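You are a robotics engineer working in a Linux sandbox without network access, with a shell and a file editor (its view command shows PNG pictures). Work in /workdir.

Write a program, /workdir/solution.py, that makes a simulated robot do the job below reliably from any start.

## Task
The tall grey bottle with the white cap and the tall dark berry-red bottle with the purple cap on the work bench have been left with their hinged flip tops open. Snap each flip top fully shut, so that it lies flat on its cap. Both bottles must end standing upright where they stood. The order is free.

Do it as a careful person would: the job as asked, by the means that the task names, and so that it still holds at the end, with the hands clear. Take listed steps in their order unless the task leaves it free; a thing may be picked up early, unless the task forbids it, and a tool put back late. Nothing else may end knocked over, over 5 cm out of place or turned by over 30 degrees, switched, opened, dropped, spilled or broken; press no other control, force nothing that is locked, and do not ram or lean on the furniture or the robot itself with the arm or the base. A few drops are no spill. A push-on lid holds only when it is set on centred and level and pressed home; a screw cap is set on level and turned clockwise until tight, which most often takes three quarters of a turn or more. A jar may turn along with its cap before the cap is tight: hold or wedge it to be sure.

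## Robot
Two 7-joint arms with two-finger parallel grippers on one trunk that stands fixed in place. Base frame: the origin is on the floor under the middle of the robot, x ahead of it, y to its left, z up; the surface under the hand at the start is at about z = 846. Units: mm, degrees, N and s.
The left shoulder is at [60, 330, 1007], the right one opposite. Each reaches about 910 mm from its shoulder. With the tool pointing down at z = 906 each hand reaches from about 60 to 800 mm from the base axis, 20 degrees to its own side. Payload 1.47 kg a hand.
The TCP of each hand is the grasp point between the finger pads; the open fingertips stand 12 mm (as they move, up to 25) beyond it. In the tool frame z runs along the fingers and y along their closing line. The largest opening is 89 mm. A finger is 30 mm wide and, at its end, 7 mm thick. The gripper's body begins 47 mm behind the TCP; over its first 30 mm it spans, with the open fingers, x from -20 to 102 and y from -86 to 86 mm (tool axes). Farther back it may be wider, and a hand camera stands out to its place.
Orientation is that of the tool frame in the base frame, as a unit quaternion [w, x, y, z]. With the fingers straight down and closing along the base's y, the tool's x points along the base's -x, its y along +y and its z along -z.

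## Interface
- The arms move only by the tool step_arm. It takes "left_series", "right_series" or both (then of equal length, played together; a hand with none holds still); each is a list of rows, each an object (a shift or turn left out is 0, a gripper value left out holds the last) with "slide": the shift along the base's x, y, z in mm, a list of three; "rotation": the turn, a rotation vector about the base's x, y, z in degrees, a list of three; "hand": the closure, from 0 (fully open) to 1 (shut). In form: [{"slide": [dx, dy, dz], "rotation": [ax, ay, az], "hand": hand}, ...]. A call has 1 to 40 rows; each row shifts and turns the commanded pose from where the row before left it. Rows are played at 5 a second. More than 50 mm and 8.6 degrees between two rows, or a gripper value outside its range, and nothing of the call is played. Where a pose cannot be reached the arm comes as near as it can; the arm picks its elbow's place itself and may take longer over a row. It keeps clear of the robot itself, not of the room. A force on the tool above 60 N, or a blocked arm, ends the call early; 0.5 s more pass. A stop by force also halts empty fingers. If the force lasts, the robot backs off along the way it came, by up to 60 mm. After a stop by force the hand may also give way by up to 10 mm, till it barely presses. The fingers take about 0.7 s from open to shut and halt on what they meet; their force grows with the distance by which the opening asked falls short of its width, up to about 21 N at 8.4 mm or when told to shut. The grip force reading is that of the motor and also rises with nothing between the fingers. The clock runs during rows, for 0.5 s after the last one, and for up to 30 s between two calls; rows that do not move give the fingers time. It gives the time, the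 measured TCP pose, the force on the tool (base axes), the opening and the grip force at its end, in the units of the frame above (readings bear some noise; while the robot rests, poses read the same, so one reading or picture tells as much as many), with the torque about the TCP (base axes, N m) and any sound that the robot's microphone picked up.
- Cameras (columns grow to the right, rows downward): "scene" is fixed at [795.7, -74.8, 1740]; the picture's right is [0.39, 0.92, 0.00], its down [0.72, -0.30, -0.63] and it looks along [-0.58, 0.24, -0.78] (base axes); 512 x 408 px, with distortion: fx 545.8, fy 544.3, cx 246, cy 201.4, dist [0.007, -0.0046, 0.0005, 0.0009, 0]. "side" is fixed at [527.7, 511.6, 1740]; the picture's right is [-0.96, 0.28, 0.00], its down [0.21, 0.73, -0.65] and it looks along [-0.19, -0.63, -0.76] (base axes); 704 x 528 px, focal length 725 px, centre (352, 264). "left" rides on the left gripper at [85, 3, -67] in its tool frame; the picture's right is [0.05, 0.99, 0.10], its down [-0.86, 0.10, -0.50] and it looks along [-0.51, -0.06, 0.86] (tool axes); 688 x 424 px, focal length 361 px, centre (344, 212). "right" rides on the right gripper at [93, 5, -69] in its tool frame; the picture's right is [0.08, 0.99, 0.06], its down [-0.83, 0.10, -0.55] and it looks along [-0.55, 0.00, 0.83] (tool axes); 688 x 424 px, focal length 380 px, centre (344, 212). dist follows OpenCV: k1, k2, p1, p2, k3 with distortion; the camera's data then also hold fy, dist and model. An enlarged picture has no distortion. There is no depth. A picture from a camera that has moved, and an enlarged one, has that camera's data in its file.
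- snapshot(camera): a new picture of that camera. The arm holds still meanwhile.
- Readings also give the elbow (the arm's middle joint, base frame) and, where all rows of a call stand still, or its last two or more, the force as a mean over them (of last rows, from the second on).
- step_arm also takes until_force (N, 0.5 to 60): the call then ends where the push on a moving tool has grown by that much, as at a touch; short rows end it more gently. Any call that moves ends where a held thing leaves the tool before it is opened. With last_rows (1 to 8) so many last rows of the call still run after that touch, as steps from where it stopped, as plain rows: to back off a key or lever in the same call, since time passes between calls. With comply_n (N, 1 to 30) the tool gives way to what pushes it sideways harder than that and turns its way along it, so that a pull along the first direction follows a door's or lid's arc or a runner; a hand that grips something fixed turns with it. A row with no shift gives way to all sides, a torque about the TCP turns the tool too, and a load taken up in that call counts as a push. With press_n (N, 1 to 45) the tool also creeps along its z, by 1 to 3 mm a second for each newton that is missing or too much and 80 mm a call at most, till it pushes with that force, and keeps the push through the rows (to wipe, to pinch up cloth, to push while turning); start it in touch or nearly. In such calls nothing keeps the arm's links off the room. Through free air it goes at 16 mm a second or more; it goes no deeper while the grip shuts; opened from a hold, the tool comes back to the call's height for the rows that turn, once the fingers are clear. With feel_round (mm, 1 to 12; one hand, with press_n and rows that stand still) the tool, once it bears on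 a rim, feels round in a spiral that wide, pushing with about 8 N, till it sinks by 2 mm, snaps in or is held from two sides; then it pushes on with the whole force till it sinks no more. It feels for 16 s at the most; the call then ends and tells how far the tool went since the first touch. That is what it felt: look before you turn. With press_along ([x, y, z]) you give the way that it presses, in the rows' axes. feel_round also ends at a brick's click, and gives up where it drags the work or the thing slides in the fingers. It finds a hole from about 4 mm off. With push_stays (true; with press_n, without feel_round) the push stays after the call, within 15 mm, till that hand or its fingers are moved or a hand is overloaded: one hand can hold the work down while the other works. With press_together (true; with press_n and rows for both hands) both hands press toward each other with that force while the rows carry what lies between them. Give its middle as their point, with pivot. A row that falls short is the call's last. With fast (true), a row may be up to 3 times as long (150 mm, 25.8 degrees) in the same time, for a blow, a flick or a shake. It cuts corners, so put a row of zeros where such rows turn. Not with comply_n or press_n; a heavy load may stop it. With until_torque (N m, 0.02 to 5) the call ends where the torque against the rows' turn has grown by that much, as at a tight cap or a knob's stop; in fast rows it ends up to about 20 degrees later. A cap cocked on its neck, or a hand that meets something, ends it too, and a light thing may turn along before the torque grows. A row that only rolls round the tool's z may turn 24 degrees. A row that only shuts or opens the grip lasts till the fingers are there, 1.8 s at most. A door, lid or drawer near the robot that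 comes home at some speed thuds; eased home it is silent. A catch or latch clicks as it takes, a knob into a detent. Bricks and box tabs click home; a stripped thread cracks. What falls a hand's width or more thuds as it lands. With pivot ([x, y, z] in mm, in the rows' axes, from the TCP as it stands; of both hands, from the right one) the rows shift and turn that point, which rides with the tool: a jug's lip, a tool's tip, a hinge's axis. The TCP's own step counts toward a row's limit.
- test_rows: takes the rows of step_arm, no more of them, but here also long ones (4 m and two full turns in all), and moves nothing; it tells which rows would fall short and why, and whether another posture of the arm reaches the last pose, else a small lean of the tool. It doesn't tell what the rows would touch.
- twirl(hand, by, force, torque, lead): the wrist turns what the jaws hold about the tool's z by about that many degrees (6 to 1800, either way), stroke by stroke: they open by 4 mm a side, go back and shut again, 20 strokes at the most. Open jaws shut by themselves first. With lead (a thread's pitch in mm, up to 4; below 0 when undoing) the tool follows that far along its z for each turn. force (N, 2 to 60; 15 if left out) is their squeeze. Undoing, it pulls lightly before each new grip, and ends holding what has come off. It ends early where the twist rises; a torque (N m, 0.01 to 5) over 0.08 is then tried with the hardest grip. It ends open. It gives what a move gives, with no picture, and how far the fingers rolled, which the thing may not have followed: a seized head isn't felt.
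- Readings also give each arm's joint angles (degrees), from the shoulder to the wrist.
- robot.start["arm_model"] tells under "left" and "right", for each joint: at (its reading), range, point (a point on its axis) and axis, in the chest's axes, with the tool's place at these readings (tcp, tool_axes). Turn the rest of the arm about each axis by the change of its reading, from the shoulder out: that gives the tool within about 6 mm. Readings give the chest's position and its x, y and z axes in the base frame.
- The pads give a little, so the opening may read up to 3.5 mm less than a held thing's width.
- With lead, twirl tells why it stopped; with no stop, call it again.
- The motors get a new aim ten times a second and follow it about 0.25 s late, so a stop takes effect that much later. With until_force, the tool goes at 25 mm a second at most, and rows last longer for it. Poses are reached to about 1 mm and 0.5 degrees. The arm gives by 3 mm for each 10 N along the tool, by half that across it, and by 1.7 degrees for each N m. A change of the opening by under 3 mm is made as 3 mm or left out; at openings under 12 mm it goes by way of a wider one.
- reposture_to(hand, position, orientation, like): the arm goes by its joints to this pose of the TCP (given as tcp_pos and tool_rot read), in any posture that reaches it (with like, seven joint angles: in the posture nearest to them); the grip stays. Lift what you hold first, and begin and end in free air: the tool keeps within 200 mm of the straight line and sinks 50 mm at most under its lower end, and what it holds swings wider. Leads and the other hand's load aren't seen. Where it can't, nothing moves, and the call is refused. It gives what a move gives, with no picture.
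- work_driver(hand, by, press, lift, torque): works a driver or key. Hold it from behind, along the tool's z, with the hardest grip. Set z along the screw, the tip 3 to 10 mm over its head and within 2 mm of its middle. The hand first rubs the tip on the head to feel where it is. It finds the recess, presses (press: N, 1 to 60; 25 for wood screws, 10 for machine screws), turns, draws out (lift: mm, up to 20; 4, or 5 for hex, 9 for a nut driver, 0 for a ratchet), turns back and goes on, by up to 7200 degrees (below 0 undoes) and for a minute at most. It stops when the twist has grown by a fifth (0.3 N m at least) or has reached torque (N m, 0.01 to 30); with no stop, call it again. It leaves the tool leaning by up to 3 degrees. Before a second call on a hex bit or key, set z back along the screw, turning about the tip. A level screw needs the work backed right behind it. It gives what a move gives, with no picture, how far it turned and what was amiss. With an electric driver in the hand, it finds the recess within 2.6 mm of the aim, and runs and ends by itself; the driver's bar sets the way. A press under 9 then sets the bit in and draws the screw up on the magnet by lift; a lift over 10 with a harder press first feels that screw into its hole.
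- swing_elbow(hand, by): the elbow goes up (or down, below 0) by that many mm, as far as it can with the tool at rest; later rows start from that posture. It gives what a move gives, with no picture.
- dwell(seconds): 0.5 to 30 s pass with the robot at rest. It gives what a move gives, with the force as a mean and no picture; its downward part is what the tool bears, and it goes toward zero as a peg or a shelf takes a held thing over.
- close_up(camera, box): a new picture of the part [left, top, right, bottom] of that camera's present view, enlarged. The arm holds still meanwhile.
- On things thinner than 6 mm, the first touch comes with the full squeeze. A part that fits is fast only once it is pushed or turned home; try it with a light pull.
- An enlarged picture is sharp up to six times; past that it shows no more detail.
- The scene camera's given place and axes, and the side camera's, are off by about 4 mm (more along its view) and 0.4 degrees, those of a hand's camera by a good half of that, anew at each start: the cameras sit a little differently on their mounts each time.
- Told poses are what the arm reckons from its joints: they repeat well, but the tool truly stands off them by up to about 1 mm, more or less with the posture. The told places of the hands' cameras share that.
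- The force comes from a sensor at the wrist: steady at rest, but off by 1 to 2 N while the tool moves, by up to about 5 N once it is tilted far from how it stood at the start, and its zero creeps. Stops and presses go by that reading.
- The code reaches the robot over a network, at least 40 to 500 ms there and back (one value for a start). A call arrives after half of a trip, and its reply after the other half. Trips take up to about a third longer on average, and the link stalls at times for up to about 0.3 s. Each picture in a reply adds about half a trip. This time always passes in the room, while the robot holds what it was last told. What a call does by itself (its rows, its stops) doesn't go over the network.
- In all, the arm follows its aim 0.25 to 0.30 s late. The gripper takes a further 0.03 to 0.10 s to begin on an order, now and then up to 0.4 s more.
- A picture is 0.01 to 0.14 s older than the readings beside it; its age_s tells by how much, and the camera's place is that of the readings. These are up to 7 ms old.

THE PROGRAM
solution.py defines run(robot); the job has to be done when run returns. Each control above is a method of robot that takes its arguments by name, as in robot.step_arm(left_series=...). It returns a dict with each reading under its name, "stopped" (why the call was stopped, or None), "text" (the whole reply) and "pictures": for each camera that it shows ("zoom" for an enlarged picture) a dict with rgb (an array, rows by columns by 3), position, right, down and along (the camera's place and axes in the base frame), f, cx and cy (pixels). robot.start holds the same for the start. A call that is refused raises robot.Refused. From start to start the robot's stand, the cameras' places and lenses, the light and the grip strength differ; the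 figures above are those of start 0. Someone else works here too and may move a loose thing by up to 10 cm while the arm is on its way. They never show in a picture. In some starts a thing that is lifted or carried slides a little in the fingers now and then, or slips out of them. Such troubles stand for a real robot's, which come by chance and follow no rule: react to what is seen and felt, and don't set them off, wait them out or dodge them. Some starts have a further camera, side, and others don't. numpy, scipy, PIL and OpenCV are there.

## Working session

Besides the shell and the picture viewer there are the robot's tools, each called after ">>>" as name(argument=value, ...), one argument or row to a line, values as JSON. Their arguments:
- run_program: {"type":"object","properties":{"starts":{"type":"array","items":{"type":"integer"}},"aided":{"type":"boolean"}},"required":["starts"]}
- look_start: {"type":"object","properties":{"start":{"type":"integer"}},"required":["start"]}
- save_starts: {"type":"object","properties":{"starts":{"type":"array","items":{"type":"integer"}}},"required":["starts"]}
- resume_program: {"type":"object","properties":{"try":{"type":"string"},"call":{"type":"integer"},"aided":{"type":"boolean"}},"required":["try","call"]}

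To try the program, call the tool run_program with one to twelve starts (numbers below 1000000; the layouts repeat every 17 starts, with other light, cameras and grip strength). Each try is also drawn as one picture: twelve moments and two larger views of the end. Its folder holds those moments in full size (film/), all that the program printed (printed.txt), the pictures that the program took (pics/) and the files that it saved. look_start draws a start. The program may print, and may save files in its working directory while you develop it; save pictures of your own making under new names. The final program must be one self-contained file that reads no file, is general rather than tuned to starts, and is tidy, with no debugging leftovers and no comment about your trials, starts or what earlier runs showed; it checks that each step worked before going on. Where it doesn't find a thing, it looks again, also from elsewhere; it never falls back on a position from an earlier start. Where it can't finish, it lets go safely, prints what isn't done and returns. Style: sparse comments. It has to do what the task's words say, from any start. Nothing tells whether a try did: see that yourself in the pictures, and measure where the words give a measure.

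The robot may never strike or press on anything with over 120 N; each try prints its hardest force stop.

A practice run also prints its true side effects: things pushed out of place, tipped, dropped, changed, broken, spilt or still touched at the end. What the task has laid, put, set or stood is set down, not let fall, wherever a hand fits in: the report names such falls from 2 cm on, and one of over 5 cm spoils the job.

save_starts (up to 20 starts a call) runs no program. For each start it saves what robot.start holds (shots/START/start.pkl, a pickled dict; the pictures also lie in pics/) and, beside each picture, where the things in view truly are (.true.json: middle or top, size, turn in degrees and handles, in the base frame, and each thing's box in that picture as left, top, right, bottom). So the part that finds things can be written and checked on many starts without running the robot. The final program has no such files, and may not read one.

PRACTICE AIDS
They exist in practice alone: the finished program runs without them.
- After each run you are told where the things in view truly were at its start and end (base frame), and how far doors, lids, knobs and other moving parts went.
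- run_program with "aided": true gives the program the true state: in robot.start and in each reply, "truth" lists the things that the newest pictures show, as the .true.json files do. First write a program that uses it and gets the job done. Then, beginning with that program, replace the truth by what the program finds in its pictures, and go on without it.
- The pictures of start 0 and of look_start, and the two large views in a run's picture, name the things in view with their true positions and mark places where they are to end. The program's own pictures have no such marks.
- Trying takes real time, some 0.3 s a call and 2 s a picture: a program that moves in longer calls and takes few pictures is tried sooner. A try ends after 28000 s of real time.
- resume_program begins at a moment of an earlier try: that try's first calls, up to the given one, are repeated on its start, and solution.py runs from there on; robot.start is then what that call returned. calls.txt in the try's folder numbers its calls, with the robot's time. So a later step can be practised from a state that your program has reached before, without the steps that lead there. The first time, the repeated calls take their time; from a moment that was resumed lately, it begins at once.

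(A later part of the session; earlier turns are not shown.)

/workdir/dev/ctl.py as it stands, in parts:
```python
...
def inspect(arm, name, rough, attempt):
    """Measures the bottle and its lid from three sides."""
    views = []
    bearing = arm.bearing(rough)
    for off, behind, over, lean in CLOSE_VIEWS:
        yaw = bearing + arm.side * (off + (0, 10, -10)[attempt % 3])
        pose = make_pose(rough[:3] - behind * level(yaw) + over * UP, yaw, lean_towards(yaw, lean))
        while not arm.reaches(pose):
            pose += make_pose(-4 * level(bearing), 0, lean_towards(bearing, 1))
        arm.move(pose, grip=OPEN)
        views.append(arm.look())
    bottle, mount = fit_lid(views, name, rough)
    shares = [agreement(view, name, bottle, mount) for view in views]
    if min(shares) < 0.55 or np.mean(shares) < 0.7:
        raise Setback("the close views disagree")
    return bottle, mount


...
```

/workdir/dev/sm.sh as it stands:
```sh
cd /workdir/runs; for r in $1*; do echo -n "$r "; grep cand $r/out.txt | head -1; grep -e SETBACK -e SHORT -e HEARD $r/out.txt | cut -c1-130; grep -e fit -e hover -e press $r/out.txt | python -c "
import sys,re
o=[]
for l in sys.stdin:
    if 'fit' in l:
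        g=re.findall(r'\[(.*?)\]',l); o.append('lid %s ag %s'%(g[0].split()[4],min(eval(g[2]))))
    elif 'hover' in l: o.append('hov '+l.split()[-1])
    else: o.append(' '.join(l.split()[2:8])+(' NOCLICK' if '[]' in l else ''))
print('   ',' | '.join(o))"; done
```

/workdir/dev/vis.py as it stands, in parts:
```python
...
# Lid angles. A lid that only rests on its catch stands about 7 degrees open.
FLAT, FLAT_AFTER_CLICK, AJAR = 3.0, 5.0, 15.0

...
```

>>> run_program(
  starts=[10039,11043,12047,13051,14055,15059,16063,17067,123456,777777],
)

```text
start 10039: the program ran to its end; ended at 191 s after 113 calls; force stops 1, the hardest at 63 N; side effects: none; picture: runs/017_start10039/film.png
truly, at the start (base frame, mm): shampoo flip top middle [563.0, 171.0, 1099.0], turned to 65.0 degrees (shut 0.0, open 150.0); conditioner flip top middle [543.0, -87.0, 1094.0], turned to 70.2 degrees (shut 0.0, open 150.0); conditioner bottle middle [554.0, -79.0, 966.0], turned 124.0 degrees
truly, at the end (base frame, mm): shampoo flip top middle [575.0, 172.0, 1088.0], turned to -0.0 degrees (shut 0.0, open 150.0); conditioner flip top middle [554.0, -79.0, 1083.0], turned to -0.0 degrees (shut 0.0, open 150.0); shampoo bottle middle [575.0, 172.0, 968.0], turned 91.0 degrees
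truly, parts that move: shampoo flip top turns from 0 (shut) to 150 (open) degrees: 65 at the start, -0 to 65 on the way, -0 at the end; conditioner flip top turns from 0 (shut) to 150 (open) degrees: 70.2 at the start, -0 to 70.2 on the way, -0 at the end; face steamer switch turns from -12 (shut) to 12 (open) degrees: -12 at the start, -12 to -12 on the way, -12 at the end; nail lamp start button slides from 0 (shut) to 2 (open) mm: -0 at the start, -0 to -0 on the way, -0 at the end; wax warmer dial turns from 0 (shut) to 180 (open) degrees: 0 at the start, 0 to 0 on the way, 0 at the end; roller set switch turns from -12 (shut) to 12 (open) degrees: -12 at the start, -12 to -12 on the way, -12 at the end
The grey bottle's flip top is shut.
The berry-red bottle's flip top is shut.

start 11043: the program ran to its end; ended at 130 s after 69 calls; force stops 0; side effects: none; picture: runs/017_start11043/film.png
truly, at the start (base frame, mm): shampoo flip top middle [544.0, 76.0, 1102.0], turned to 65.0 degrees (shut 0.0, open 150.0); conditioner flip top middle [524.0, -177.0, 1097.0], turned to 72.0 degrees (shut 0.0, open 150.0); shampoo bottle middle [554.0, 83.0, 972.0], turned 128.0 degrees; conditioner bottle middle [536.0, -169.0, 969.0], turned 126.0 degrees
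truly, at the end (base frame, mm): shampoo flip top middle [554.0, 83.0, 1092.0], turned to -0.0 degrees (shut 0.0, open 150.0); conditioner flip top middle [536.0, -169.0, 1087.0], turned to -0.0 degrees (shut 0.0, open 150.0); conditioner bottle middle [536.0, -169.0, 969.0], turned 126.0 degrees; shampoo bottle middle [554.0, 83.0, 972.0], turned 128.0 degrees
truly, parts that move: shampoo flip top turns from 0 (shut) to 150 (open) degrees: 65 at the start, 0 to 65 on the way, -0 at the end; conditioner flip top turns from 0 (shut) to 150 (open) degrees: 72 at the start, -0 to 72 on the way, -0 at the end; face steamer switch turns from -12 (shut) to 12 (open) degrees: -12 at the start, -12 to -12 on the way, -12 at the end; nail lamp start button slides from 0 (shut) to 2 (open) mm: -0 at the start, -0 to -0 on the way, -0 at the end; wax warmer dial turns from 0 (shut) to 180 (open) degrees: 0 at the start, 0 to 0 on the way, 0 at the end; roller set switch turns from -12 (shut) to 12 (open) degrees: -12 at the start, -12 to -12 on the way, -12 at the end
The grey bottle's flip top is shut.
The berry-red bottle's flip top is shut.

start 12047: the program ran to its end; ended at 120 s after 72 calls; force stops 0; side effects: none; picture: runs/017_start12047/film.png
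truly, at the start (base frame, mm): shampoo flip top middle [492.0, 134.0, 1100.0], turned to 54.2 degrees (shut 0.0, open 150.0); conditioner flip top middle [508.0, -127.0, 1095.0], turned to 68.4 degrees (shut 0.0, open 150.0); conditioner bottle middle [516.0, -116.0, 967.0], turned 142.0 degrees; shampoo bottle middle [502.0, 135.0, 970.0], turned 96.0 degrees
truly, at the end (base frame, mm): shampoo flip top middle [501.0, 135.0, 1090.0], turned to -0.0 degrees (shut 0.0, open 150.0); conditioner flip top middle [516.0, -116.0, 1085.0], turned to 0.0 degrees (shut 0.0, open 150.0); shampoo bottle middle [501.0, 135.0, 970.0], turned 96.0 degrees; conditioner bottle middle [516.0, -116.0, 967.0], turned 142.0 degrees
truly, parts that move: shampoo flip top turns from 0 (shut) to 150 (open) degrees: 54.2 at the start, -0 to 54.2 on the way, -0 at the end; conditioner flip top turns from 0 (shut) to 150 (open) degrees: 68.4 at the start, 0 to 68.4 on the way, 0 at the end; face steamer switch turns from -12 (shut) to 12 (open) degrees: -12 at the start, -12 to -12 on the way, -12 at the end; nail lamp start button slides from 0 (shut) to 2 (open) mm: -0 at the start, -0 to -0 on the way, -0 at the end; wax warmer dial turns from 0 (shut) to 180 (open) degrees: 0 at the start, 0 to 0 on the way, 0 at the end; roller set switch turns from -12 (shut) to 12 (open) degrees: -12 at the start, -12 to -12 on the way, -12 at the end; roller set lid turns from 0 (shut) to 105 (open) degrees: -0 at the start, -0 to -0 on the way, -0 at the end
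The grey bottle's flip top is shut.
The berry-red bottle's flip top is shut.

start 13051: the program ran to its end; ended at 129 s after 69 calls; force stops 0; side effects: none; picture: runs/017_start13051/film.png
truly, at the start (base frame, mm): shampoo flip top middle [544.0, 159.0, 1099.0], turned to 61.1 degrees (shut 0.0, open 150.0); conditioner flip top middle [570.0, -79.0, 1094.0], turned to 65.0 degrees (shut 0.0, open 150.0); conditioner bottle middle [576.0, -68.0, 966.0], turned 152.0 degrees; shampoo bottle middle [553.0, 165.0, 968.0], turned 123.0 degrees
truly, at the end (base frame, mm): shampoo flip top middle [553.0, 165.0, 1089.0], turned to -0.0 degrees (shut 0.0, open 150.0); conditioner flip top middle [576.0, -69.0, 1084.0], turned to -0.0 degrees (shut 0.0, open 150.0); shampoo bottle middle [553.0, 165.0, 969.0], turned 123.0 degrees
truly, parts that move: shampoo flip top turns from 0 (shut) to 150 (open) degrees: 61.1 at the start, -0 to 61.1 on the way, -0 at the end; conditioner flip top turns from 0 (shut) to 150 (open) degrees: 65 at the start, -0 to 65 on the way, -0 at the end; face steamer switch turns from -12 (shut) to 12 (open) degrees: -12 at the start, -12 to -12 on the way, -12 at the end; nail lamp start button slides from 0 (shut) to 2 (open) mm: -0 at the start, -0 to -0 on the way, -0 at the end; wax warmer dial turns from 0 (shut) to 180 (open) degrees: 0 at the start, 0 to 0 on the way, 0 at the end; roller set switch turns from -12 (shut) to 12 (open) degrees: -12 at the start, -12 to -12 on the way, -12 at the end
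The grey bottle's flip top is shut.
The berry-red bottle's flip top is shut.

start 14055: the program ran to its end; ended at 122 s after 69 calls; force stops 0; side effects: none; picture: runs/017_start14055/film.png
truly, at the start (base frame, mm): shampoo flip top middle [492.0, 85.0, 1105.0], turned to 72.7 degrees (shut 0.0, open 150.0); conditioner flip top middle [495.0, -141.0, 1100.0], turned to 70.7 degrees (shut 0.0, open 150.0); shampoo bottle middle [504.0, 93.0, 974.0], turned 126.0 degrees; conditioner bottle middle [509.0, -143.0, 972.0], turned 81.0 degrees
truly, at the end (base frame, mm): shampoo flip top middle [504.0, 93.0, 1094.0], turned to -0.0 degrees (shut 0.0, open 150.0); conditioner flip top middle [509.0, -143.0, 1089.0], turned to 0.0 degrees (shut 0.0, open 150.0); conditioner bottle middle [509.0, -143.0, 972.0], turned 81.0 degrees; shampoo bottle middle [504.0, 93.0, 974.0], turned 126.0 degrees
truly, parts that move: shampoo flip top turns from 0 (shut) to 150 (open) degrees: 72.7 at the start, 0 to 72.7 on the way, -0 at the end; conditioner flip top turns from 0 (shut) to 150 (open) degrees: 70.7 at the start, 0 to 70.7 on the way, 0 at the end; face steamer switch turns from -12 (shut) to 12 (open) degrees: -12 at the start, -12 to -12 on the way, -12 at the end; nail lamp start button slides from 0 (shut) to 2 (open) mm: -0 at the start, -0 to -0 on the way, -0 at the end; wax warmer dial turns from 0 (shut) to 180 (open) degrees: 0 at the start, 0 to 0 on the way, 0 at the end; roller set switch turns from -12 (shut) to 12 (open) degrees: -12 at the start, -12 to -12 on the way, -12 at the end; roller set lid turns from 0 (shut) to 105 (open) degrees: -0 at the start, -0 to -0 on the way, -0 at the end
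The grey bottle's flip top is shut.
The berry-red bottle's flip top is shut.

start 15059: the program ran to its end; ended at 134 s after 76 calls; force stops 0; side effects: none; picture: runs/017_start15059/film.png
truly, at the start (base frame, mm): shampoo flip top middle [545.0, 152.0, 1098.0], turned to 72.5 degrees (shut 0.0, open 150.0); conditioner flip top middle [550.0, -79.0, 1092.0], turned to 57.3 degrees (shut 0.0, open 150.0); conditioner bottle middle [560.0, -78.0, 965.0], turned 94.0 degrees
truly, at the end (base frame, mm): shampoo flip top middle [558.0, 147.0, 1087.0], turned to -0.0 degrees (shut 0.0, open 150.0); conditioner flip top middle [561.0, -78.0, 1082.0], turned to 0.0 degrees (shut 0.0, open 150.0); shampoo bottle middle [558.0, 147.0, 967.0], turned 68.0 degrees
truly, parts that move: shampoo flip top turns from 0 (shut) to 150 (open) degrees: 72.5 at the start, -0 to 72.5 on the way, -0 at the end; conditioner flip top turns from 0 (shut) to 150 (open) degrees: 57.3 at the start, 0 to 57.3 on the way, 0 at the end; face steamer switch turns from -12 (shut) to 12 (open) degrees: -12 at the start, -12 to -12 on the way, -12 at the end; nail lamp start button slides from 0 (shut) to 2 (open) mm: -0 at the start, -0 to -0 on the way, -0 at the end; wax warmer dial turns from 0 (shut) to 180 (open) degrees: 0 at the start, 0 to 0 on the way, 0 at the end
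The grey bottle's flip top is shut.
The berry-red bottle's flip top is shut.

start 16063: the program ran to its end; ended at 160 s after 84 calls; force stops 0; side effects: none; picture: runs/017_start16063/film.png
truly, at the start (base frame, mm): shampoo flip top middle [530.0, 116.0, 1100.0], turned to 61.8 degrees (shut 0.0, open 150.0); conditioner flip top middle [521.0, -129.0, 1094.0], turned to 55.3 degrees (shut 0.0, open 150.0); conditioner bottle middle [530.0, -125.0, 967.0], turned 114.0 degrees; shampoo bottle middle [541.0, 113.0, 969.0], turned 74.0 degrees
truly, at the end (base frame, mm): shampoo flip top middle [541.0, 113.0, 1089.0], turned to -0.0 degrees (shut 0.0, open 150.0); conditioner flip top middle [530.0, -125.0, 1084.0], turned to -0.0 degrees (shut 0.0, open 150.0); conditioner bottle middle [530.0, -125.0, 967.0], turned 114.0 degrees; shampoo bottle middle [541.0, 113.0, 969.0], turned 74.0 degrees
truly, parts that move: shampoo flip top turns from 0 (shut) to 150 (open) degrees: 61.8 at the start, -0 to 61.8 on the way, -0 at the end; conditioner flip top turns from 0 (shut) to 150 (open) degrees: 55.3 at the start, -0 to 55.3 on the way, -0 at the end; face steamer switch turns from -12 (shut) to 12 (open) degrees: -12 at the start, -12 to -12 on the way, -12 at the end; nail lamp start button slides from 0 (shut) to 2 (open) mm: -0 at the start, -0 to -0 on the way, -0 at the end; wax warmer dial turns from 0 (shut) to 180 (open) degrees: 0 at the start, 0 to 0 on the way, 0 at the end; roller set switch turns from -12 (shut) to 12 (open) degrees: -12 at the start, -12 to -12 on the way, -12 at the end
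The grey bottle's flip top is shut.
The berry-red bottle's flip top is shut.

start 17067: the program ran to its end; ended at 124 s after 71 calls; force stops 0; side effects: none; picture: runs/017_start17067/film.png
truly, at the start (base frame, mm): shampoo flip top middle [558.0, 174.0, 1097.0], turned to 53.3 degrees (shut 0.0, open 150.0); conditioner flip top middle [548.0, -90.0, 1093.0], turned to 65.0 degrees (shut 0.0, open 150.0); conditioner bottle middle [554.0, -79.0, 965.0], turned 150.0 degrees
truly, at the end (base frame, mm): shampoo flip top middle [567.0, 178.0, 1087.0], turned to -0.0 degrees (shut 0.0, open 150.0); conditioner flip top middle [554.0, -79.0, 1082.0], turned to -0.0 degrees (shut 0.0, open 150.0); shampoo bottle middle [567.0, 178.0, 967.0], turned 112.0 degrees
truly, parts that move: shampoo flip top turns from 0 (shut) to 150 (open) degrees: 53.3 at the start, -0 to 53.3 on the way, -0 at the end; conditioner flip top turns from 0 (shut) to 150 (open) degrees: 65 at the start, 0 to 65 on the way, -0 at the end; face steamer switch turns from -12 (shut) to 12 (open) degrees: -12 at the start, -12 to -12 on the way, -12 at the end; nail lamp start button slides from 0 (shut) to 2 (open) mm: -0 at the start, -0 to -0 on the way, -0 at the end; wax warmer dial turns from 0 (shut) to 180 (open) degrees: 0 at the start, 0 to 0 on the way, 0 at the end; roller set switch turns from -12 (shut) to 12 (open) degrees: -12 at the start, -12 to -12 on the way, -12 at the end; roller set lid turns from 0 (shut) to 105 (open) degrees: -0 at the start, -0 to -0 on the way, -0 at the end
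The grey bottle's flip top is shut.
The berry-red bottle's flip top is shut.

start 123456: the program ran to its end; ended at 127 s after 74 calls; force stops 0; side effects: none; picture: runs/017_start123456/film.png
truly, at the start (base frame, mm): shampoo flip top middle [561.0, 118.0, 1089.0], turned to 76.3 degrees (shut 0.0, open 150.0); conditioner flip top middle [567.0, -118.0, 1084.0], turned to 65.0 degrees (shut 0.0, open 150.0); shampoo bottle middle [574.0, 126.0, 958.0], turned 121.0 degrees; conditioner bottle middle [579.0, -116.0, 956.0], turned 99.0 degrees
truly, at the end (base frame, mm): shampoo flip top middle [573.0, 125.0, 1079.0], turned to -0.0 degrees (shut 0.0, open 150.0); conditioner flip top middle [579.0, -116.0, 1074.0], turned to -0.0 degrees (shut 0.0, open 150.0); shampoo bottle middle [574.0, 126.0, 959.0], turned 121.0 degrees
truly, parts that move: shampoo flip top turns from 0 (shut) to 150 (open) degrees: 76.3 at the start, -0 to 76.3 on the way, -0 at the end; conditioner flip top turns from 0 (shut) to 150 (open) degrees: 65 at the start, 0 to 65 on the way, -0 at the end; face steamer switch turns from -12 (shut) to 12 (open) degrees: -12 at the start, -12 to -12 on the way, -12 at the end; nail lamp start button slides from 0 (shut) to 2 (open) mm: -0 at the start, -0 to -0 on the way, -0 at the end; wax warmer dial turns from 0 (shut) to 180 (open) degrees: 0 at the start, 0 to 0 on the way, 0 at the end; roller set switch turns from -12 (shut) to 12 (open) degrees: -12 at the start, -12 to -12 on the way, -12 at the end; roller set lid turns from 0 (shut) to 105 (open) degrees: -0 at the start, -0 to -0 on the way, -0 at the end
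The grey bottle's flip top is shut.
The berry-red bottle's flip top is shut.

start 777777: the program ran to its end; ended at 138 s after 84 calls; force stops 0; side effects: none; picture: runs/017_start777777/film.png
truly, at the start (base frame, mm): shampoo flip top middle [544.0, 76.0, 1102.0], turned to 65.0 degrees (shut 0.0, open 150.0); conditioner flip top middle [524.0, -177.0, 1097.0], turned to 72.0 degrees (shut 0.0, open 150.0); shampoo bottle middle [554.0, 83.0, 972.0], turned 128.0 degrees; conditioner bottle middle [536.0, -169.0, 969.0], turned 126.0 degrees
truly, at the end (base frame, mm): shampoo flip top middle [554.0, 83.0, 1092.0], turned to -0.0 degrees (shut 0.0, open 150.0); conditioner flip top middle [536.0, -169.0, 1087.0], turned to -0.0 degrees (shut 0.0, open 150.0); conditioner bottle middle [536.0, -169.0, 969.0], turned 126.0 degrees; shampoo bottle middle [554.0, 83.0, 972.0], turned 128.0 degrees
truly, parts that move: shampoo flip top turns from 0 (shut) to 150 (open) degrees: 65 at the start, -0 to 65 on the way, -0 at the end; conditioner flip top turns from 0 (shut) to 150 (open) degrees: 72 at the start, -0 to 72 on the way, -0 at the end; face steamer switch turns from -12 (shut) to 12 (open) degrees: -12 at the start, -12 to -12 on the way, -12 at the end; nail lamp start button slides from 0 (shut) to 2 (open) mm: -0 at the start, -0 to -0 on the way, -0 at the end; wax warmer dial turns from 0 (shut) to 180 (open) degrees: 0 at the start, 0 to 0 on the way, 0 at the end; roller set switch turns from -12 (shut) to 12 (open) degrees: -12 at the start, -12 to -12 on the way, -12 at the end
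The grey bottle's flip top is shut.
The berry-red bottle's flip top is shut.
```

```bash
cd /workdir/dev; bash sm.sh 017
```

```text
017_start10039 cand 4 [0.84, 0.3, 0.28]
  SHORT left [ 590.9  170.5 1073.9    0.8    0.     0. ] stopped in row 1 (left hand): the arm was blocked; the commanded pose is 
  SHORT right [ 567.4  -70.4 1068.8 -146.3    0.     0. ] stopped in row 1 (right hand): the arm was blocked; the commanded pose i
  SHORT right [ 568.   -70.1 1062.1 -146.     0.     0. ] stopped in row 1 (right hand): the force on the tool passed its limit at
    lid 65.2 ag 0.77 | hov 0.8 | dz -0.3 Fmax 40 side 1.7 | lid -0.4 ag 0.74 | lid 70.9 ag 0.97 | hov 0.96 | dz -1.1 Fmax 40 side 1.2 NOCLICK | lid 7.9 ag 0.97 | hov 0.79 | dz 0.1 Fmax 42 side 0.7 | lid 0.6 ag 0.96
017_start11043 cand 4 [0.85, 0.35, 0.33]
    lid 64.6 ag 0.71 | hov 0.81 | dz 1.5 Fmax 6 side 1.2 | lid 0.6 ag 0.71 | lid 72.1 ag 0.96 | hov 0.95 | dz -0.6 Fmax 11 side 1.3 | lid -0. ag 0.97
017_start12047 cand 4 [0.92, 0.43, 0.35]
    lid 53.4 ag 0.76 | hov 0.83 | dz -1.2 Fmax 21 side 1.1 | lid -0. ag 0.77 | lid 69.5 ag 0.93 | hov 0.67 | dz 0.8 Fmax 10 side 1.7 | lid 1.2 ag 0.92
017_start123456 cand 4 [0.92, 0.45, 0.4]
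    lid 76.6 ag 0.87 | hov 0.85 | dz -1.6 Fmax 25 side 2.7 | lid -0.8 ag 0.82 | lid 64.8 ag 0.96 | hov 1.0 | dz 0.4 Fmax 15 side 2.0 | lid -0.4 ag 0.93
017_start13051 cand 4 [1.01, 0.43, 0.43]
    lid 60.3 ag 0.78 | hov 0.83 | dz -1.1 Fmax 11 side 0.9 | lid -0.3 ag 0.74 | lid 65.3 ag 0.97 | hov 0.96 | dz -0.9 Fmax 7 side 0.6 | lid -0.3 ag 0.95
017_start14055 cand 4 [0.74, 0.39, 0.31]
    lid 71.8 ag 0.77 | hov 0.83 | dz -1.7 Fmax 12 side 1.5 | lid 0.1 ag 0.79 | lid 71.1 ag 0.95 | hov 0.85 | dz -0.2 Fmax 7 side 1.0 | lid 0.9 ag 0.92
017_start15059 cand 4 [0.83, 0.39, 0.33]
    lid 72.3 ag 0.72 | hov 1.0 | dz -0.4 Fmax 31 side 1.1 | lid -0.1 ag 0.78 | lid 56.9 ag 0.96 | hov 0.85 | dz -0.0 Fmax 15 side 1.9 | lid 0.5 ag 0.97
017_start16063 cand 4 [0.83, 0.35, 0.3]
  SHORT left [ 555.7  108.4 1073.9  163.1    0.     0. ] stopped in row 1 (left hand): the arm was blocked; the commanded pose is 
    lid 60.1 ag 0.78 | hov 0.93 | dz -1.6 Fmax 39 side 1.3 | lid -0.2 ag 0.78 | lid 55.3 ag 0.98 | hov 0.99 | dz -0.2 Fmax 42 side 1.2 | lid 0.6 ag 0.96
017_start17067 cand 4 [0.88, 0.35, 0.3]
    lid 53.2 ag 0.73 | hov 0.84 | dz -1.4 Fmax 16 side 1.8 | lid 0.6 ag 0.59 | lid 65.5 ag 0.96 | hov 0.96 | dz 1.0 Fmax 11 side 1.7 | lid 0.6 ag 0.96
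017_start777777 cand 4 [0.87, 0.37, 0.33]
  SHORT left [ 564.7   93.5 1076.    38.     0.     0. ] stopped in row 1 (left hand): the arm was blocked; the commanded pose is 
    lid 63.1 ag 0.72 | hov 0.85 | dz -3.0 Fmax 39 side 3.2 | lid 0.5 ag 0.75 | lid 72.1 ag 0.94 | hov 0.82 | dz 1.3 Fmax 46 side 1.2 | lid -0.9 ag 0.93
```

```bash
cd /workdir/dev; sed -i 's/min(shares) < 0.55/min(shares) < 0.45/' ctl.py; sed -i 's/FLAT, FLAT_AFTER_CLICK, AJAR = 3.0, 5.0, 15.0/FLAT, FLAT_AFTER_CLICK = 3.0, 5.0/' vis.py; cat vis.py ctl.py > ../solution.py; cat ../solution.py; python - <<'E'
import ast,re
s=open('/workdir/solution.py').read()
names={n.id for n in ast.walk(ast.parse(s)) if isinstance(n,ast.Name)}|{n.name for n in ast.walk(ast.parse(s)) if isinstance(n,(ast.FunctionDef,ast.ClassDef))}
print('used once:',[n for n in names if len(re.findall(r'\b%s\b'%n,s))==1])
E
```

```text
"""Snaps shut the flip tops of the grey and the berry-red bottle.

Each bottle is found by its colours and measured by fitting its outline in close views. The shut
fingertips swing the lid down and press it home, and another look shows whether it lies flat.
"""
from collections import namedtuple

import cv2
import numpy as np
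from scipy.ndimage import gaussian_filter1d, maximum_filter, uniform_filter1d
from scipy.spatial.transform import Rotation

UP = np.array([0.0, 0.0, 1.0])

BODY, CAP, LID = PARTS = (0, 1, 2)
# Parts are stacks of ovals: (height over the cap's top, half depth, half width).
CAP_RINGS = [(-18.6, 14.2, 17.8), (-0.8, 14.2, 17.8), (0.0, 13.4, 16.9)]
LID_RINGS = [(1.3, 14.0, 17.6), (8.8, 14.0, 17.6), (9.7, 13.1, 16.7)]
HINGE = np.array([-14.5, 0.0, 0.8])
BODY_RINGS = {
    "grey": [(-229, 15.2, 24.7), (-225, 16.4, 26.4), (-171, 18.1, 29.9),
             (-80, 18.6, 30.0), (-34.4, 14.7, 24.0), (-18, 10.8, 17.2)],
    "berry-red": [(-224.6, 16.2, 27.1), (-221.5, 17.7, 28.3), (-167, 20.1, 32.5),
                  (-78, 20.5, 32.7), (-34.1, 16.1, 26.2), (-18.5, 11.1, 16.7)],
}
TOP_HEIGHTS = (1060.0, 1075.0, 1090.0)

# Lid angles. A lid that only rests on its catch stands about 7 degrees open.
FLAT, FLAT_AFTER_CLICK = 3.0, 5.0

# x, y, z: the cap's top; heading: the way from the hinge to the lid's tab; lid: how far it is open.
Bottle = namedtuple("Bottle", "x y z heading lid scale lid_scale", defaults=(0.0, 1.0, 1.0))
# How far a hand camera may sit off its told place: shift and turn in its own axes.
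MOUNT_SLACK = np.array([1.5, 1.5, 2.5, 0.15, 0.15, 0.15])
AS_TOLD = np.zeros(6)


def level(angle):
    return np.array([np.cos(np.radians(angle)), np.sin(np.radians(angle)), 0.0])


def turn(axis, angle):
    return Rotation.from_rotvec(np.radians(angle) * np.asarray(axis, float))


def ramp(value, zero, one):
    return np.clip((value - zero) / (one - zero), 0.0, 1.0)


def sample(image, pixels):
    grid = np.asarray(pixels, np.float32)
    return cv2.remap(image, grid, None, cv2.INTER_LINEAR, borderMode=cv2.BORDER_REPLICATE)


class View:
    """A picture with its pinhole camera."""

    def __init__(self, picture):
        self.position = np.array(picture["position"], float)
        self.axes = np.array([picture[k] for k in ("right", "down", "along")], float)
        self.f = picture["f"]
        self.centre = np.array([picture["cx"], picture["cy"]])
        rgb = picture["rgb"]
        if picture.get("dist") is not None:
            ideal = np.array([[self.f, 0, self.centre[0]], [0, self.f, self.centre[1]], [0, 0, 1]])
            real = ideal.copy()
            real[1, 1] = picture.get("fy", self.f)
            rgb = cv2.undistort(rgb, real, np.array(picture["dist"], float), None, ideal)
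        self.rgb = cv2.GaussianBlur(rgb.astype(np.float32) / 255, (0, 0), 0.7)
        self.lab = cv2.cvtColor(self.rgb, cv2.COLOR_RGB2Lab)
        self.tint = np.dstack([self.lab[..., 0], self.lab[..., 1:] * 80 / (self.lab[..., :1] + 20)])

    def project(self, points, mount=AS_TOLD):
        local = (points - self.position) @ self.axes.T - mount[:3]
        local = local + np.cross(local, np.radians(mount[3:]))
        return self.centre + self.f * local[..., :2] / np.maximum(local[..., 2:], 1.0)

    def shows(self, pixels, margin=3):
        return np.all((pixels > margin) & (pixels < np.array(self.rgb.shape[1::-1]) - margin), axis=-1)

    def likeness(self, name):
        r, g, b = np.moveaxis(np.log(cv2.GaussianBlur(self.rgb, (0, 0), 1.0) + 0.03), -1, 0)
        if name == "berry-red":
            body = ramp(r - g, 0.5, 0.9) * ramp(b - g, 0.0, 0.25) * ramp(r - b, 0.1, 0.35)
            return body, ramp(b - g, 0.2, 0.4) * ramp(b - r, -0.05, 0.1)
        neutral = ramp(np.abs(b - (r + g) / 2), 0.25, 0.12) * ramp(np.abs(r - g), 0.3, 0.18)
        light = g - np.percentile(g, 98)
        slope = np.hypot(*np.gradient(g))
        body = neutral * ramp(light, -1.6, -1.2) * ramp(light, -0.05, -0.2) * ramp(slope, 0.06, 0.02)
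        return body, neutral * ramp(light, -0.6, -0.25)


def candidates(views, name, count=3):
    """Places where an upright column has the bottle's colours in all views, best first."""
    xs, ys = np.arange(340.0, 760.0, 6.0), np.arange(-420.0, 420.0, 6.0)
    tops = np.stack(np.meshgrid(xs, ys, TOP_HEIGHTS, indexing="ij"), -1)
    shape, tops = tops.shape[:3], tops.reshape(-1, 1, 3)
    column = tops + np.outer(np.linspace(-210, -45, 9), UP)
    score = np.zeros(len(tops))
    for view in views:
        body, cap = view.likeness(name)
        across = np.cross(tops - view.position, UP)
        across *= 42 / (np.linalg.norm(across, axis=-1, keepdims=True) + 1e-6)

        def seen(image, points):
            pixels = view.project(points)
            return sample(image, pixels) * view.shows(pixels)

        beside = (seen(body, column + across) + seen(body, column - across)) / 2
        inside = np.mean([seen(body, column + k * across) for k in (-0.25, 0.0, 0.25)], axis=0)
        match = np.mean(inside * (1 - beside), axis=1)
        score += match * (1 + 0.5 * seen(cap, tops - 10 * UP)[:, 0]) / len(views)
    peaks = np.flatnonzero(score == maximum_filter(score.reshape(shape), 11).ravel())
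    peaks = peaks[np.argsort(-score[peaks])][:count]
    return [(tops[k, 0], score[k]) for k in peaks if score[k] > 0.2]


def place(bottle, points, part=CAP):
    """Model points in the base frame."""
    if part == LID:
        points = HINGE + turn((0, 1, 0), -bottle.lid).apply((points - HINGE) * (1, 1, bottle.lid_scale))
    return np.array(bottle[:3]) + bottle.scale * turn(UP, bottle.heading).apply(points)


def solid(rings, roundness=1.0):
    t = np.linspace(0, 2 * np.pi, 40, endpoint=False)
    x, y = (np.sign(c) * np.abs(c) ** roundness for c in (np.cos(t), np.sin(t)))
    return np.vstack([np.c_[depth * x, width * y, np.full_like(t, z)] for z, depth, width in rings])


MODELS = {name: (solid(body, 0.8), solid(CAP_RINGS), solid(LID_RINGS)) for name, body in BODY_RINGS.items()}


def outline(view, name, bottle, mount, parts):
    """For each part: model points on its unhidden outline, their pixels and their outward normals."""
    hulls = []
    for part, points in enumerate(MODELS[name]):
        pixels = view.project(place(bottle, points, part), mount)
        order = cv2.convexHull(pixels.astype(np.float32), returnPoints=False)[:, 0]
        order = np.append(order, order[0])
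        sides = np.diff(pixels[order], axis=0)
        lengths = np.linalg.norm(sides, axis=1) + 1e-9
        hulls.append((points[order], pixels[order], lengths, sides[:, ::-1] * (1, -1) / lengths[:, None]))
    for part in parts:
        points, pixels, lengths, normals = hulls[part]
        run = np.append(0, np.cumsum(lengths))
        at = np.interp(np.linspace(0, run[-1], (70, 40, 40)[part], endpoint=False), run, np.arange(len(run)))
        k, rest = at.astype(int), (at % 1)[:, None]
        spots = pixels[k] + rest * (pixels[k + 1] - pixels[k])
        free = view.shows(spots)
        for other in {CAP, LID} - {part}:
            _, corners, _, outward = hulls[other]
            free &= np.max(spots @ outward.T - np.sum(corners[:-1] * outward, axis=1), axis=1) > 2
        if free.any():
            yield part, (points[k] + rest * (points[k + 1] - points[k]))[free], spots[free], normals[k][free]


def resembles(tints, colour):
    """From 0 to 1; shade and gloss change lightness and saturation far more than hue."""
    saturation, hue = np.hypot(*colour[1:]), np.arctan2(colour[2], colour[1])
    light, a, b = np.moveaxis(tints - colour, -1, 0)
    deeper, other = a * np.cos(hue) + b * np.sin(hue), b * np.cos(hue) - a * np.sin(hue)
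    distance = (light / 35) ** 2 + (deeper / (7 + 0.6 * saturation)) ** 2 + (other / (7 + 0.3 * saturation)) ** 2
    return np.exp(-0.5 * distance)


def find_edges(view, name, bottle, mount, parts, reach):
    """Seeks, within reach pixels across the outline, where each part's own colour ends."""
    steps = np.arange(-reach - 6, reach + 6.1, 0.5)
    for part, points, spots, normals in outline(view, name, bottle, mount, parts):
        heights = np.linspace(-85, -45, 9) if part == BODY else np.linspace(-24, -6, 9)
        axis = view.project(place(bottle, np.outer(heights, UP)), mount)
        colour = np.median(sample(view.tint, axis[None])[0], axis=0)
        across = spots[:, None] + steps[:, None] * normals[:, None]
        own = np.roll(uniform_filter1d(resembles(sample(view.tint, across), colour), 7, axis=1), 7, axis=1)
        edge = np.linalg.norm(gaussian_filter1d(sample(view.lab, across), 1.2, axis=1, order=1), axis=-1) * 2
        edge = edge / (edge + 4)
        peak = edge == maximum_filter(edge, (1, 5))
        score = (peak * edge * own * np.exp(-0.5 * (steps / reach) ** 2))[:, 12:-12]
        best = score.argmax(axis=1)
        rows = np.arange(len(best))
        a, b, c = (edge[rows, best + 12 + d] for d in (-1, 0, 1))
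        offset = steps[best + 12] + 0.5 * np.clip((c - a) / (4 * b - 2 * a - 2 * c + 1e-9), -0.5, 0.5)
        yield part, points, spots + offset[:, None] * normals, normals, score[rows, best]


def misfit(found, state):
    bottle, mount = Bottle(*state[:-6]), state[-6:]
    return np.concatenate([np.sum((view.project(place(bottle, points, part), mount) - goal) * normals, axis=1)
                           for view, part, points, goal, normals, _ in found])


def refine(views, name, bottle, reaches, parts=PARTS, mount=None):
    """Draws the model's outline onto the edges. A given mount error is refined with it."""
    state = np.concatenate([bottle, AS_TOLD if mount is None else mount])
    slack = np.concatenate([[100] * 5, [0.01, 0.05], [] if mount is None else MOUNT_SLACK])
    free = np.eye(len(state))[:len(slack)]
    for reach in reaches:
        found = [(view, *edges) for view in views
                 for edges in find_edges(view, name, Bottle(*state[:-6]), state[-6:], parts, reach)]
        if not found:
            break
        error = misfit(found, state)
        slope = np.stack([(misfit(found, state + 1e-3 * way) - error) / 1e-3 for way in free], axis=1)
        trust = np.concatenate([edges[-1] for edges in found])
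        pull = free @ (np.concatenate([Bottle(*state[:5]), AS_TOLD]) - state) / slack ** 2
        step = np.zeros(len(slack))
        for tolerance in (reach, reach / 2, reach / 4, reach / 4):
            weighted = slope.T * trust / (1 + ((error + slope @ step) / tolerance) ** 2) ** 2
            step = np.linalg.solve(weighted @ slope + np.diag(slack ** -2), pull - weighted @ error)
        state += step @ free
    return Bottle(*state[:-6]), state[-6:]


def agreement(view, name, bottle, mount, parts=PARTS, reach=2):
    """The share of the outline that lies on an edge."""
    hits = [ramp(score, 0.05, 0.3) for *_, score in find_edges(view, name, bottle, mount, parts, reach)]
    return float(np.concatenate(hits).mean()) if hits else 0.0


def still_there(view, name, bottle, mount):
    play = (0, -1, 1, -2, 2)
    nearby = [bottle._replace(x=bottle.x + dx, y=bottle.y + dy) for dx in play for dy in play]
    return any(agreement(view, name, shifted, mount, [CAP, LID]) > 0.63 for shifted in nearby)


def fit_body(views, name, top):
    """The bottle near a candidate place, with its heading known up to a half turn, and each view's agreement."""
    fits = []
    for heading in (-60, 0, 60):
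        bottle, mount = refine(views, name, Bottle(*top, heading), (10, 8, 6), [BODY])
        bottle, mount = refine(views, name, bottle, (8, 5, 4), [BODY, CAP])
        fits.append((bottle, [agreement(view, name, bottle, mount, [BODY, CAP], 4) for view in views]))
    return max(fits, key=lambda fit: sum(fit[1]))


def fit_lid(views, name, rough):
    """The whole bottle and the mount error, from close views by one camera."""
    bottle, mount = refine(views, name, rough._replace(lid=0), (40, 32, 24, 16, 12, 8, 6), [BODY])
    bottle, mount = refine(views, name, bottle, (8, 6, 4), [BODY, CAP], mount)

    def support(bottle, mount, reach=2):
        return sum(agreement(view, name, bottle, mount, [LID], reach) for view in views)

    hinge_known = rough.lid > FLAT
    guesses = [bottle._replace(heading=bottle.heading + flip, lid=lid)
               for flip in ((0,) if hinge_known else (0, 180)) for lid in range(0, 130, 10)]
    guesses.sort(key=lambda guess: -support(guess, mount, 4))
    fits = [refine(views, name, guess, (6, 4, 3, 3), mount=mount) for guess in guesses[:4]]
    return max(fits, key=lambda fit: (fit[0].lid > -FLAT, support(*fit)))


SIDES = {"left": 1, "right": -1}
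SHOULDER = np.array([60.0, 330.0, 1007.0])
WRIST_BACK, WRIST_ASIDE, WRIST_REACH = 247.0, 76.0, 640.0
FINGERS_DOWN = Rotation.from_quat([0, 1, 0, 0])
TIP_LENGTH, TIP_HALF_THICKNESS = 25.0, 6.0
OPEN, SHUT = 0.0, 1.0
ROWS_A_CALL, ROWS_A_SECOND, ROW_ANGLE = 40, 5, 8.0
ARM_STIFFNESS = 1.25
STEPPED_PRESS, PRESS_LIMITS = 42.0, (56.0, 66.0, 72.0, 78.0)
ATTEMPTS = 6

# Survey poses: TCP x, y to the hand's own side, z, and lean.
SURVEYS = [(400, 150, 1290, 15), (370, 260, 1270, 20), (430, 120, 1260, 30), (350, 200, 1300, 0)]
# Close views: yaw off the line from the shoulder, TCP behind and over the cap, and lean.
CLOSE_VIEWS = [(50, 70, 90, 45), (90, 70, 65, 20), (135, 40, 65, 5)]
# The fingertips' way over the lid, ahead of and over the cap's middle. It follows the
# arc of the lid's top edge: a level push would tip the bottle sooner than turn the hinge.
ROLL_PATH = [(-36, 33.0), (-9, 27.4), (-4, 26.0), (0, 24.2), (3, 22.0), (6, 18.5)]
ROLL_LEAN = 15.0
RESTING_HEIGHT = 12.5


class Setback(Exception):
    """A step did not work; the bottle has to be looked at again."""


def lean_towards(heading, angle):
    return angle * np.cross(level(heading), UP)


def make_pose(position, yaw=0.0, lean=(0.0, 0.0)):
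    """A pose is the TCP, a yaw that counts whole turns, and a level rotation vector."""
    return np.array([*position, yaw, *lean[:2]], float)


def attitude(pose):
    return turn((*pose[4:], 0), 1) * turn(UP, pose[3]) * FINGERS_DOWN


class Arm:
    def __init__(self, robot, hand):
        self.robot, self.hand, self.side = robot, hand, SIDES[hand]
        self.shoulder = SHOULDER * (1, self.side, 1)
        self.reading = robot.start
        self.aim = self.measured()
        self.heard_click = False

    @property
    def force(self):
        return np.array(self.reading[f"{self.hand}_force"], float)

    def bearing(self, point):
        return np.degrees(np.arctan2(point[1] - self.shoulder[1], point[0] - self.shoulder[0]))

    def measured(self):
        position = self.reading[f"{self.hand}_tcp_pos"]
        tool = Rotation.from_quat(np.roll(self.reading[f"{self.hand}_tool_rot"], -1))
        x, y, z = tool.apply(UP)
        lean = lean_towards(np.degrees(np.arctan2(y, x)), np.degrees(np.arctan2(np.hypot(x, y), -z)))
        yaw = (turn(lean, -1) * tool * FINGERS_DOWN.inv()).as_rotvec(degrees=True)[2]
        wound = self.bearing(position) + self.side * (self.reading[f"{self.hand}_joint angles"][6] + 180)
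        return make_pose(position, yaw + 360 * round((wound - yaw) / 360), lean)

    def reaches(self, pose):
        along = attitude(pose).apply(UP)
        span = pose[:3] - WRIST_BACK * along - self.shoulder
        return np.hypot(span @ along, np.linalg.norm(np.cross(span, along)) - WRIST_ASIDE) < WRIST_REACH

    def rows(self, poses, speed):
        rows, last = [], self.aim
        for pose in poses:
            change = pose - last
            angle = abs(change[3]) + np.hypot(*change[4:])
            count = int(max(np.linalg.norm(change[:3]) * ROWS_A_SECOND / speed, angle / ROW_ANGLE)) + 1
            for here in np.linspace(last, pose, count + 1)[1:]:
                rotation = (attitude(here) * attitude(last).inv()).as_rotvec(degrees=True)
                rows.append({"slide": (here - last)[:3].tolist(), "rotation": rotation.tolist()})
                last = here
        return rows

    def move(self, *poses, speed=180.0, grip=None, **options):
        """Goes through the poses at speed mm/s; false if it was stopped or fell short."""
        rows = self.rows(poses, speed)
        if grip is not None:
            rows[0]["hand"] = grip
        for first in range(0, len(rows), ROWS_A_CALL):
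            series = {f"{self.hand}_series": rows[first:first + ROWS_A_CALL]}
            self.reading = self.robot.step_arm(**series, **options)
            self.heard_click |= "click" in str(self.reading.get("heard"))
            if self.reading["stopped"] or f"{self.hand} hand out of reach" in self.reading["text"]:
                self.aim = self.measured()
                return False
        self.aim = poses[-1]
        return True

    def rise_to(self, height, speed=60.0):
        """Lifts the hand, drawing it in where the arm is too short to go straight up."""
        pose = self.aim.copy()
        if pose[2] < height:
            pose[2] = height
            while not self.reaches(pose):
                pose[:3] -= 5 * level(self.bearing(pose))
            self.move(pose, speed=speed)

    def park(self):
        self.move(make_pose((320, self.side * 340, 1240), self.side * 30), grip=OPEN)

    def look(self):
        return View(self.robot.snapshot(camera=self.hand)["pictures"][self.hand])


class Touch:
    """How one arm's shut fingertips meet one lid."""

    def __init__(self, arm, bottle, skew, roll):
        self.arm, self.bottle = arm, bottle
        self.heading = bottle.heading + skew
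        bearing = arm.bearing(bottle)
        self.yaw = bearing + arm.side * ((arm.side * (self.heading - bearing) - 15) % 180 + 15)
        self.roll = lean_towards(self.yaw + 90, roll)
        self.tip = np.array([0, -np.sign(roll) * TIP_HALF_THICKNESS, TIP_LENGTH])

    def pose(self, ahead, over, lean=0.0):
        pose = make_pose(place(self.bottle, np.array([ahead, 0.0, over])), self.yaw,
                         self.roll + lean_towards(self.heading, lean))
        pose[:3] -= attitude(pose).apply(self.tip)
        return pose

    def hover(self):
        return self.pose(ROLL_PATH[0][0], 48, ROLL_LEAN)

    def poised(self):
        return self.pose(8, 26)

    def pressing(self, over):
        return self.pose(8, over) + make_pose(8 * level(self.heading))

    @classmethod
    def plan(cls, arm, bottle):
        """The most upright tool that reaches; a far bottle takes a sideways lean."""
        for roll in range(0, 31, 5):
            for skew in (0, 15, -15, 30, -30, 45, -45):
                for way in (1, -1):
                    touch = cls(arm, bottle, skew, way * roll)
                    if all(map(arm.reaches, (touch.hover(), touch.poised(), touch.pressing(20)))):
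                        return touch
        raise Setback("it stands out of reach")


def locate(robot, arms, name, attempt):
    """Finds the bottle on the bench, from one survey pose after another."""
    for x, y, z, lean in np.roll(SURVEYS, -attempt, axis=0):
        for arm in arms:
            position = (x, arm.side * y, z)
            yaw = arm.bearing(position) + arm.side * 20
            arm.move(make_pose(position, yaw, lean_towards(-arm.side * 15, lean)), grip=OPEN)
        near = [arm.look() for arm in arms]
        far = [View(robot.snapshot(camera=camera)["pictures"][camera])
               for camera in ("scene", "side") if camera in robot.start["pictures"]]
        found = []
        for top, colour_match in candidates(near + far, name):
            bottle, shares = fit_body(near, name, top)
            if max(shares) > 0.7 and np.linalg.norm(bottle[:3] - top) < 45:
                found.append((colour_match + sum(shares), bottle))
        if found:
            return max(found)[1]
    raise Setback("it was not found standing on the bench")


def inspect(arm, name, rough, attempt):
    """Measures the bottle and its lid from three sides."""
    views = []
    bearing = arm.bearing(rough)
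    for off, behind, over, lean in CLOSE_VIEWS:
        yaw = bearing + arm.side * (off + (0, 10, -10)[attempt % 3])
        pose = make_pose(rough[:3] - behind * level(yaw) + over * UP, yaw, lean_towards(yaw, lean))
        while not arm.reaches(pose):
            pose += make_pose(-4 * level(bearing), 0, lean_towards(bearing, 1))
        arm.move(pose, grip=OPEN)
        views.append(arm.look())
    bottle, mount = fit_lid(views, name, rough)
    shares = [agreement(view, name, bottle, mount) for view in views]
    if min(shares) < 0.45 or np.mean(shares) < 0.7:
        raise Setback("the close views disagree")
    return bottle, mount


def approach(touch, name, mount):
    """Hovers behind the lid and makes sure that the bottle is still there."""
    arm = touch.arm
    if not arm.move(touch.hover(), speed=100) or not arm.move(arm.aim, grip=SHUT):
        raise Setback("the hand did not get over the lid")
    if not still_there(arm.look(), name, touch.bottle, mount):
        raise Setback("it is no longer where it was measured")


def roll_down(touch):
    """Swings the lid down until it rests on its catch."""
    arm = touch.arm
    path = [touch.pose(ahead, over, ROLL_LEAN) for ahead, over in ROLL_PATH]
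    lifted = touch.pose(ROLL_PATH[-1][0], 26, ROLL_LEAN)
    if not (arm.move(path[0], speed=25, until_force=8) and arm.move(*path, speed=6, until_force=12)
            and arm.move(lifted, touch.poised(), speed=10)):
        raise Setback("the lid did not swing freely")
    resting = touch.pressing(RESTING_HEIGHT)
    arm.move(resting, touch.pressing(0), speed=5, until_force=4)
    if not arm.reading["stopped"] or abs(arm.measured()[2] - resting[2]) > 6.5:
        raise Setback("the lid was not felt on its catch")


def press_home(touch, limit):
    """Presses on the lid's front edge, harder step by step until it clicks or the force is at its limit."""
    arm = touch.arm
    contact = touch.pressing(RESTING_HEIGHT)
    contact[2] = arm.measured()[2]
    down = make_pose(-UP)
    arm.move(arm.aim - 4 * down, contact - 4 * down, speed=10)
    zero, depth = arm.force, 3.0
    while arm.move(contact + depth * down, speed=10) and not arm.heard_click:
        push = arm.force - zero
        if contact[2] - arm.measured()[2] > 6 or np.hypot(*push[:2]) > 10:
            break
        stiffness = max(push[2] / depth, ARM_STIFFNESS)
        if depth * stiffness > STEPPED_PRESS:
            # In one stroke, since the arm gives up a slow push before the stiffest catches yield.
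            arm.move(contact + (depth + (limit - max(push[2], 0.9 * depth)) / stiffness) * down)
            break
        depth += 5 / stiffness
    arm.move(contact - 5 * down, speed=20)


def shut_flip_top(robot, arms, name):
    """Returns None once the lid is seen lying flat, or else what stood in the way."""
    bottle, trouble, clicked, presses = None, None, False, 0
    for attempt in range(ATTEMPTS + 1):
        try:
            bottle = bottle or locate(robot, arms, name, attempt)
            arm, idle = sorted(arms, key=lambda arm: np.linalg.norm(arm.shoulder - bottle[:3]))
            idle.park()
            bottle, mount = inspect(arm, name, bottle, attempt)
            if abs(bottle.lid) < (FLAT_AFTER_CLICK if clicked else FLAT):
                return None
            trouble = f"its lid is still open by {bottle.lid:.0f} degrees"
            if attempt == ATTEMPTS or presses == len(PRESS_LIMITS):
                break
            touch = Touch.plan(arm, bottle)
            arm.heard_click = False
            try:
                approach(touch, name, mount)
                roll_down(touch)
                press_home(touch, PRESS_LIMITS[presses])
                presses += 1
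            finally:
                arm.rise_to(bottle.z + 70)
                clicked |= arm.heard_click
        except (Setback, robot.Refused) as setback:
            bottle, trouble = None, str(setback)
    return trouble


def run(robot):
    arms = [Arm(robot, hand) for hand in SIDES]
    for name in MODELS:
        trouble = shut_flip_top(robot, arms, name)
        print(f"Not done: the {name} bottle: {trouble}." if trouble else f"The {name} bottle's flip top is shut.")
    for arm in arms:
        arm.park()
used once: ['Exception', 'classmethod', 'round', 'enumerate', 'sorted', 'property', 'map', 'print', 'min']
```

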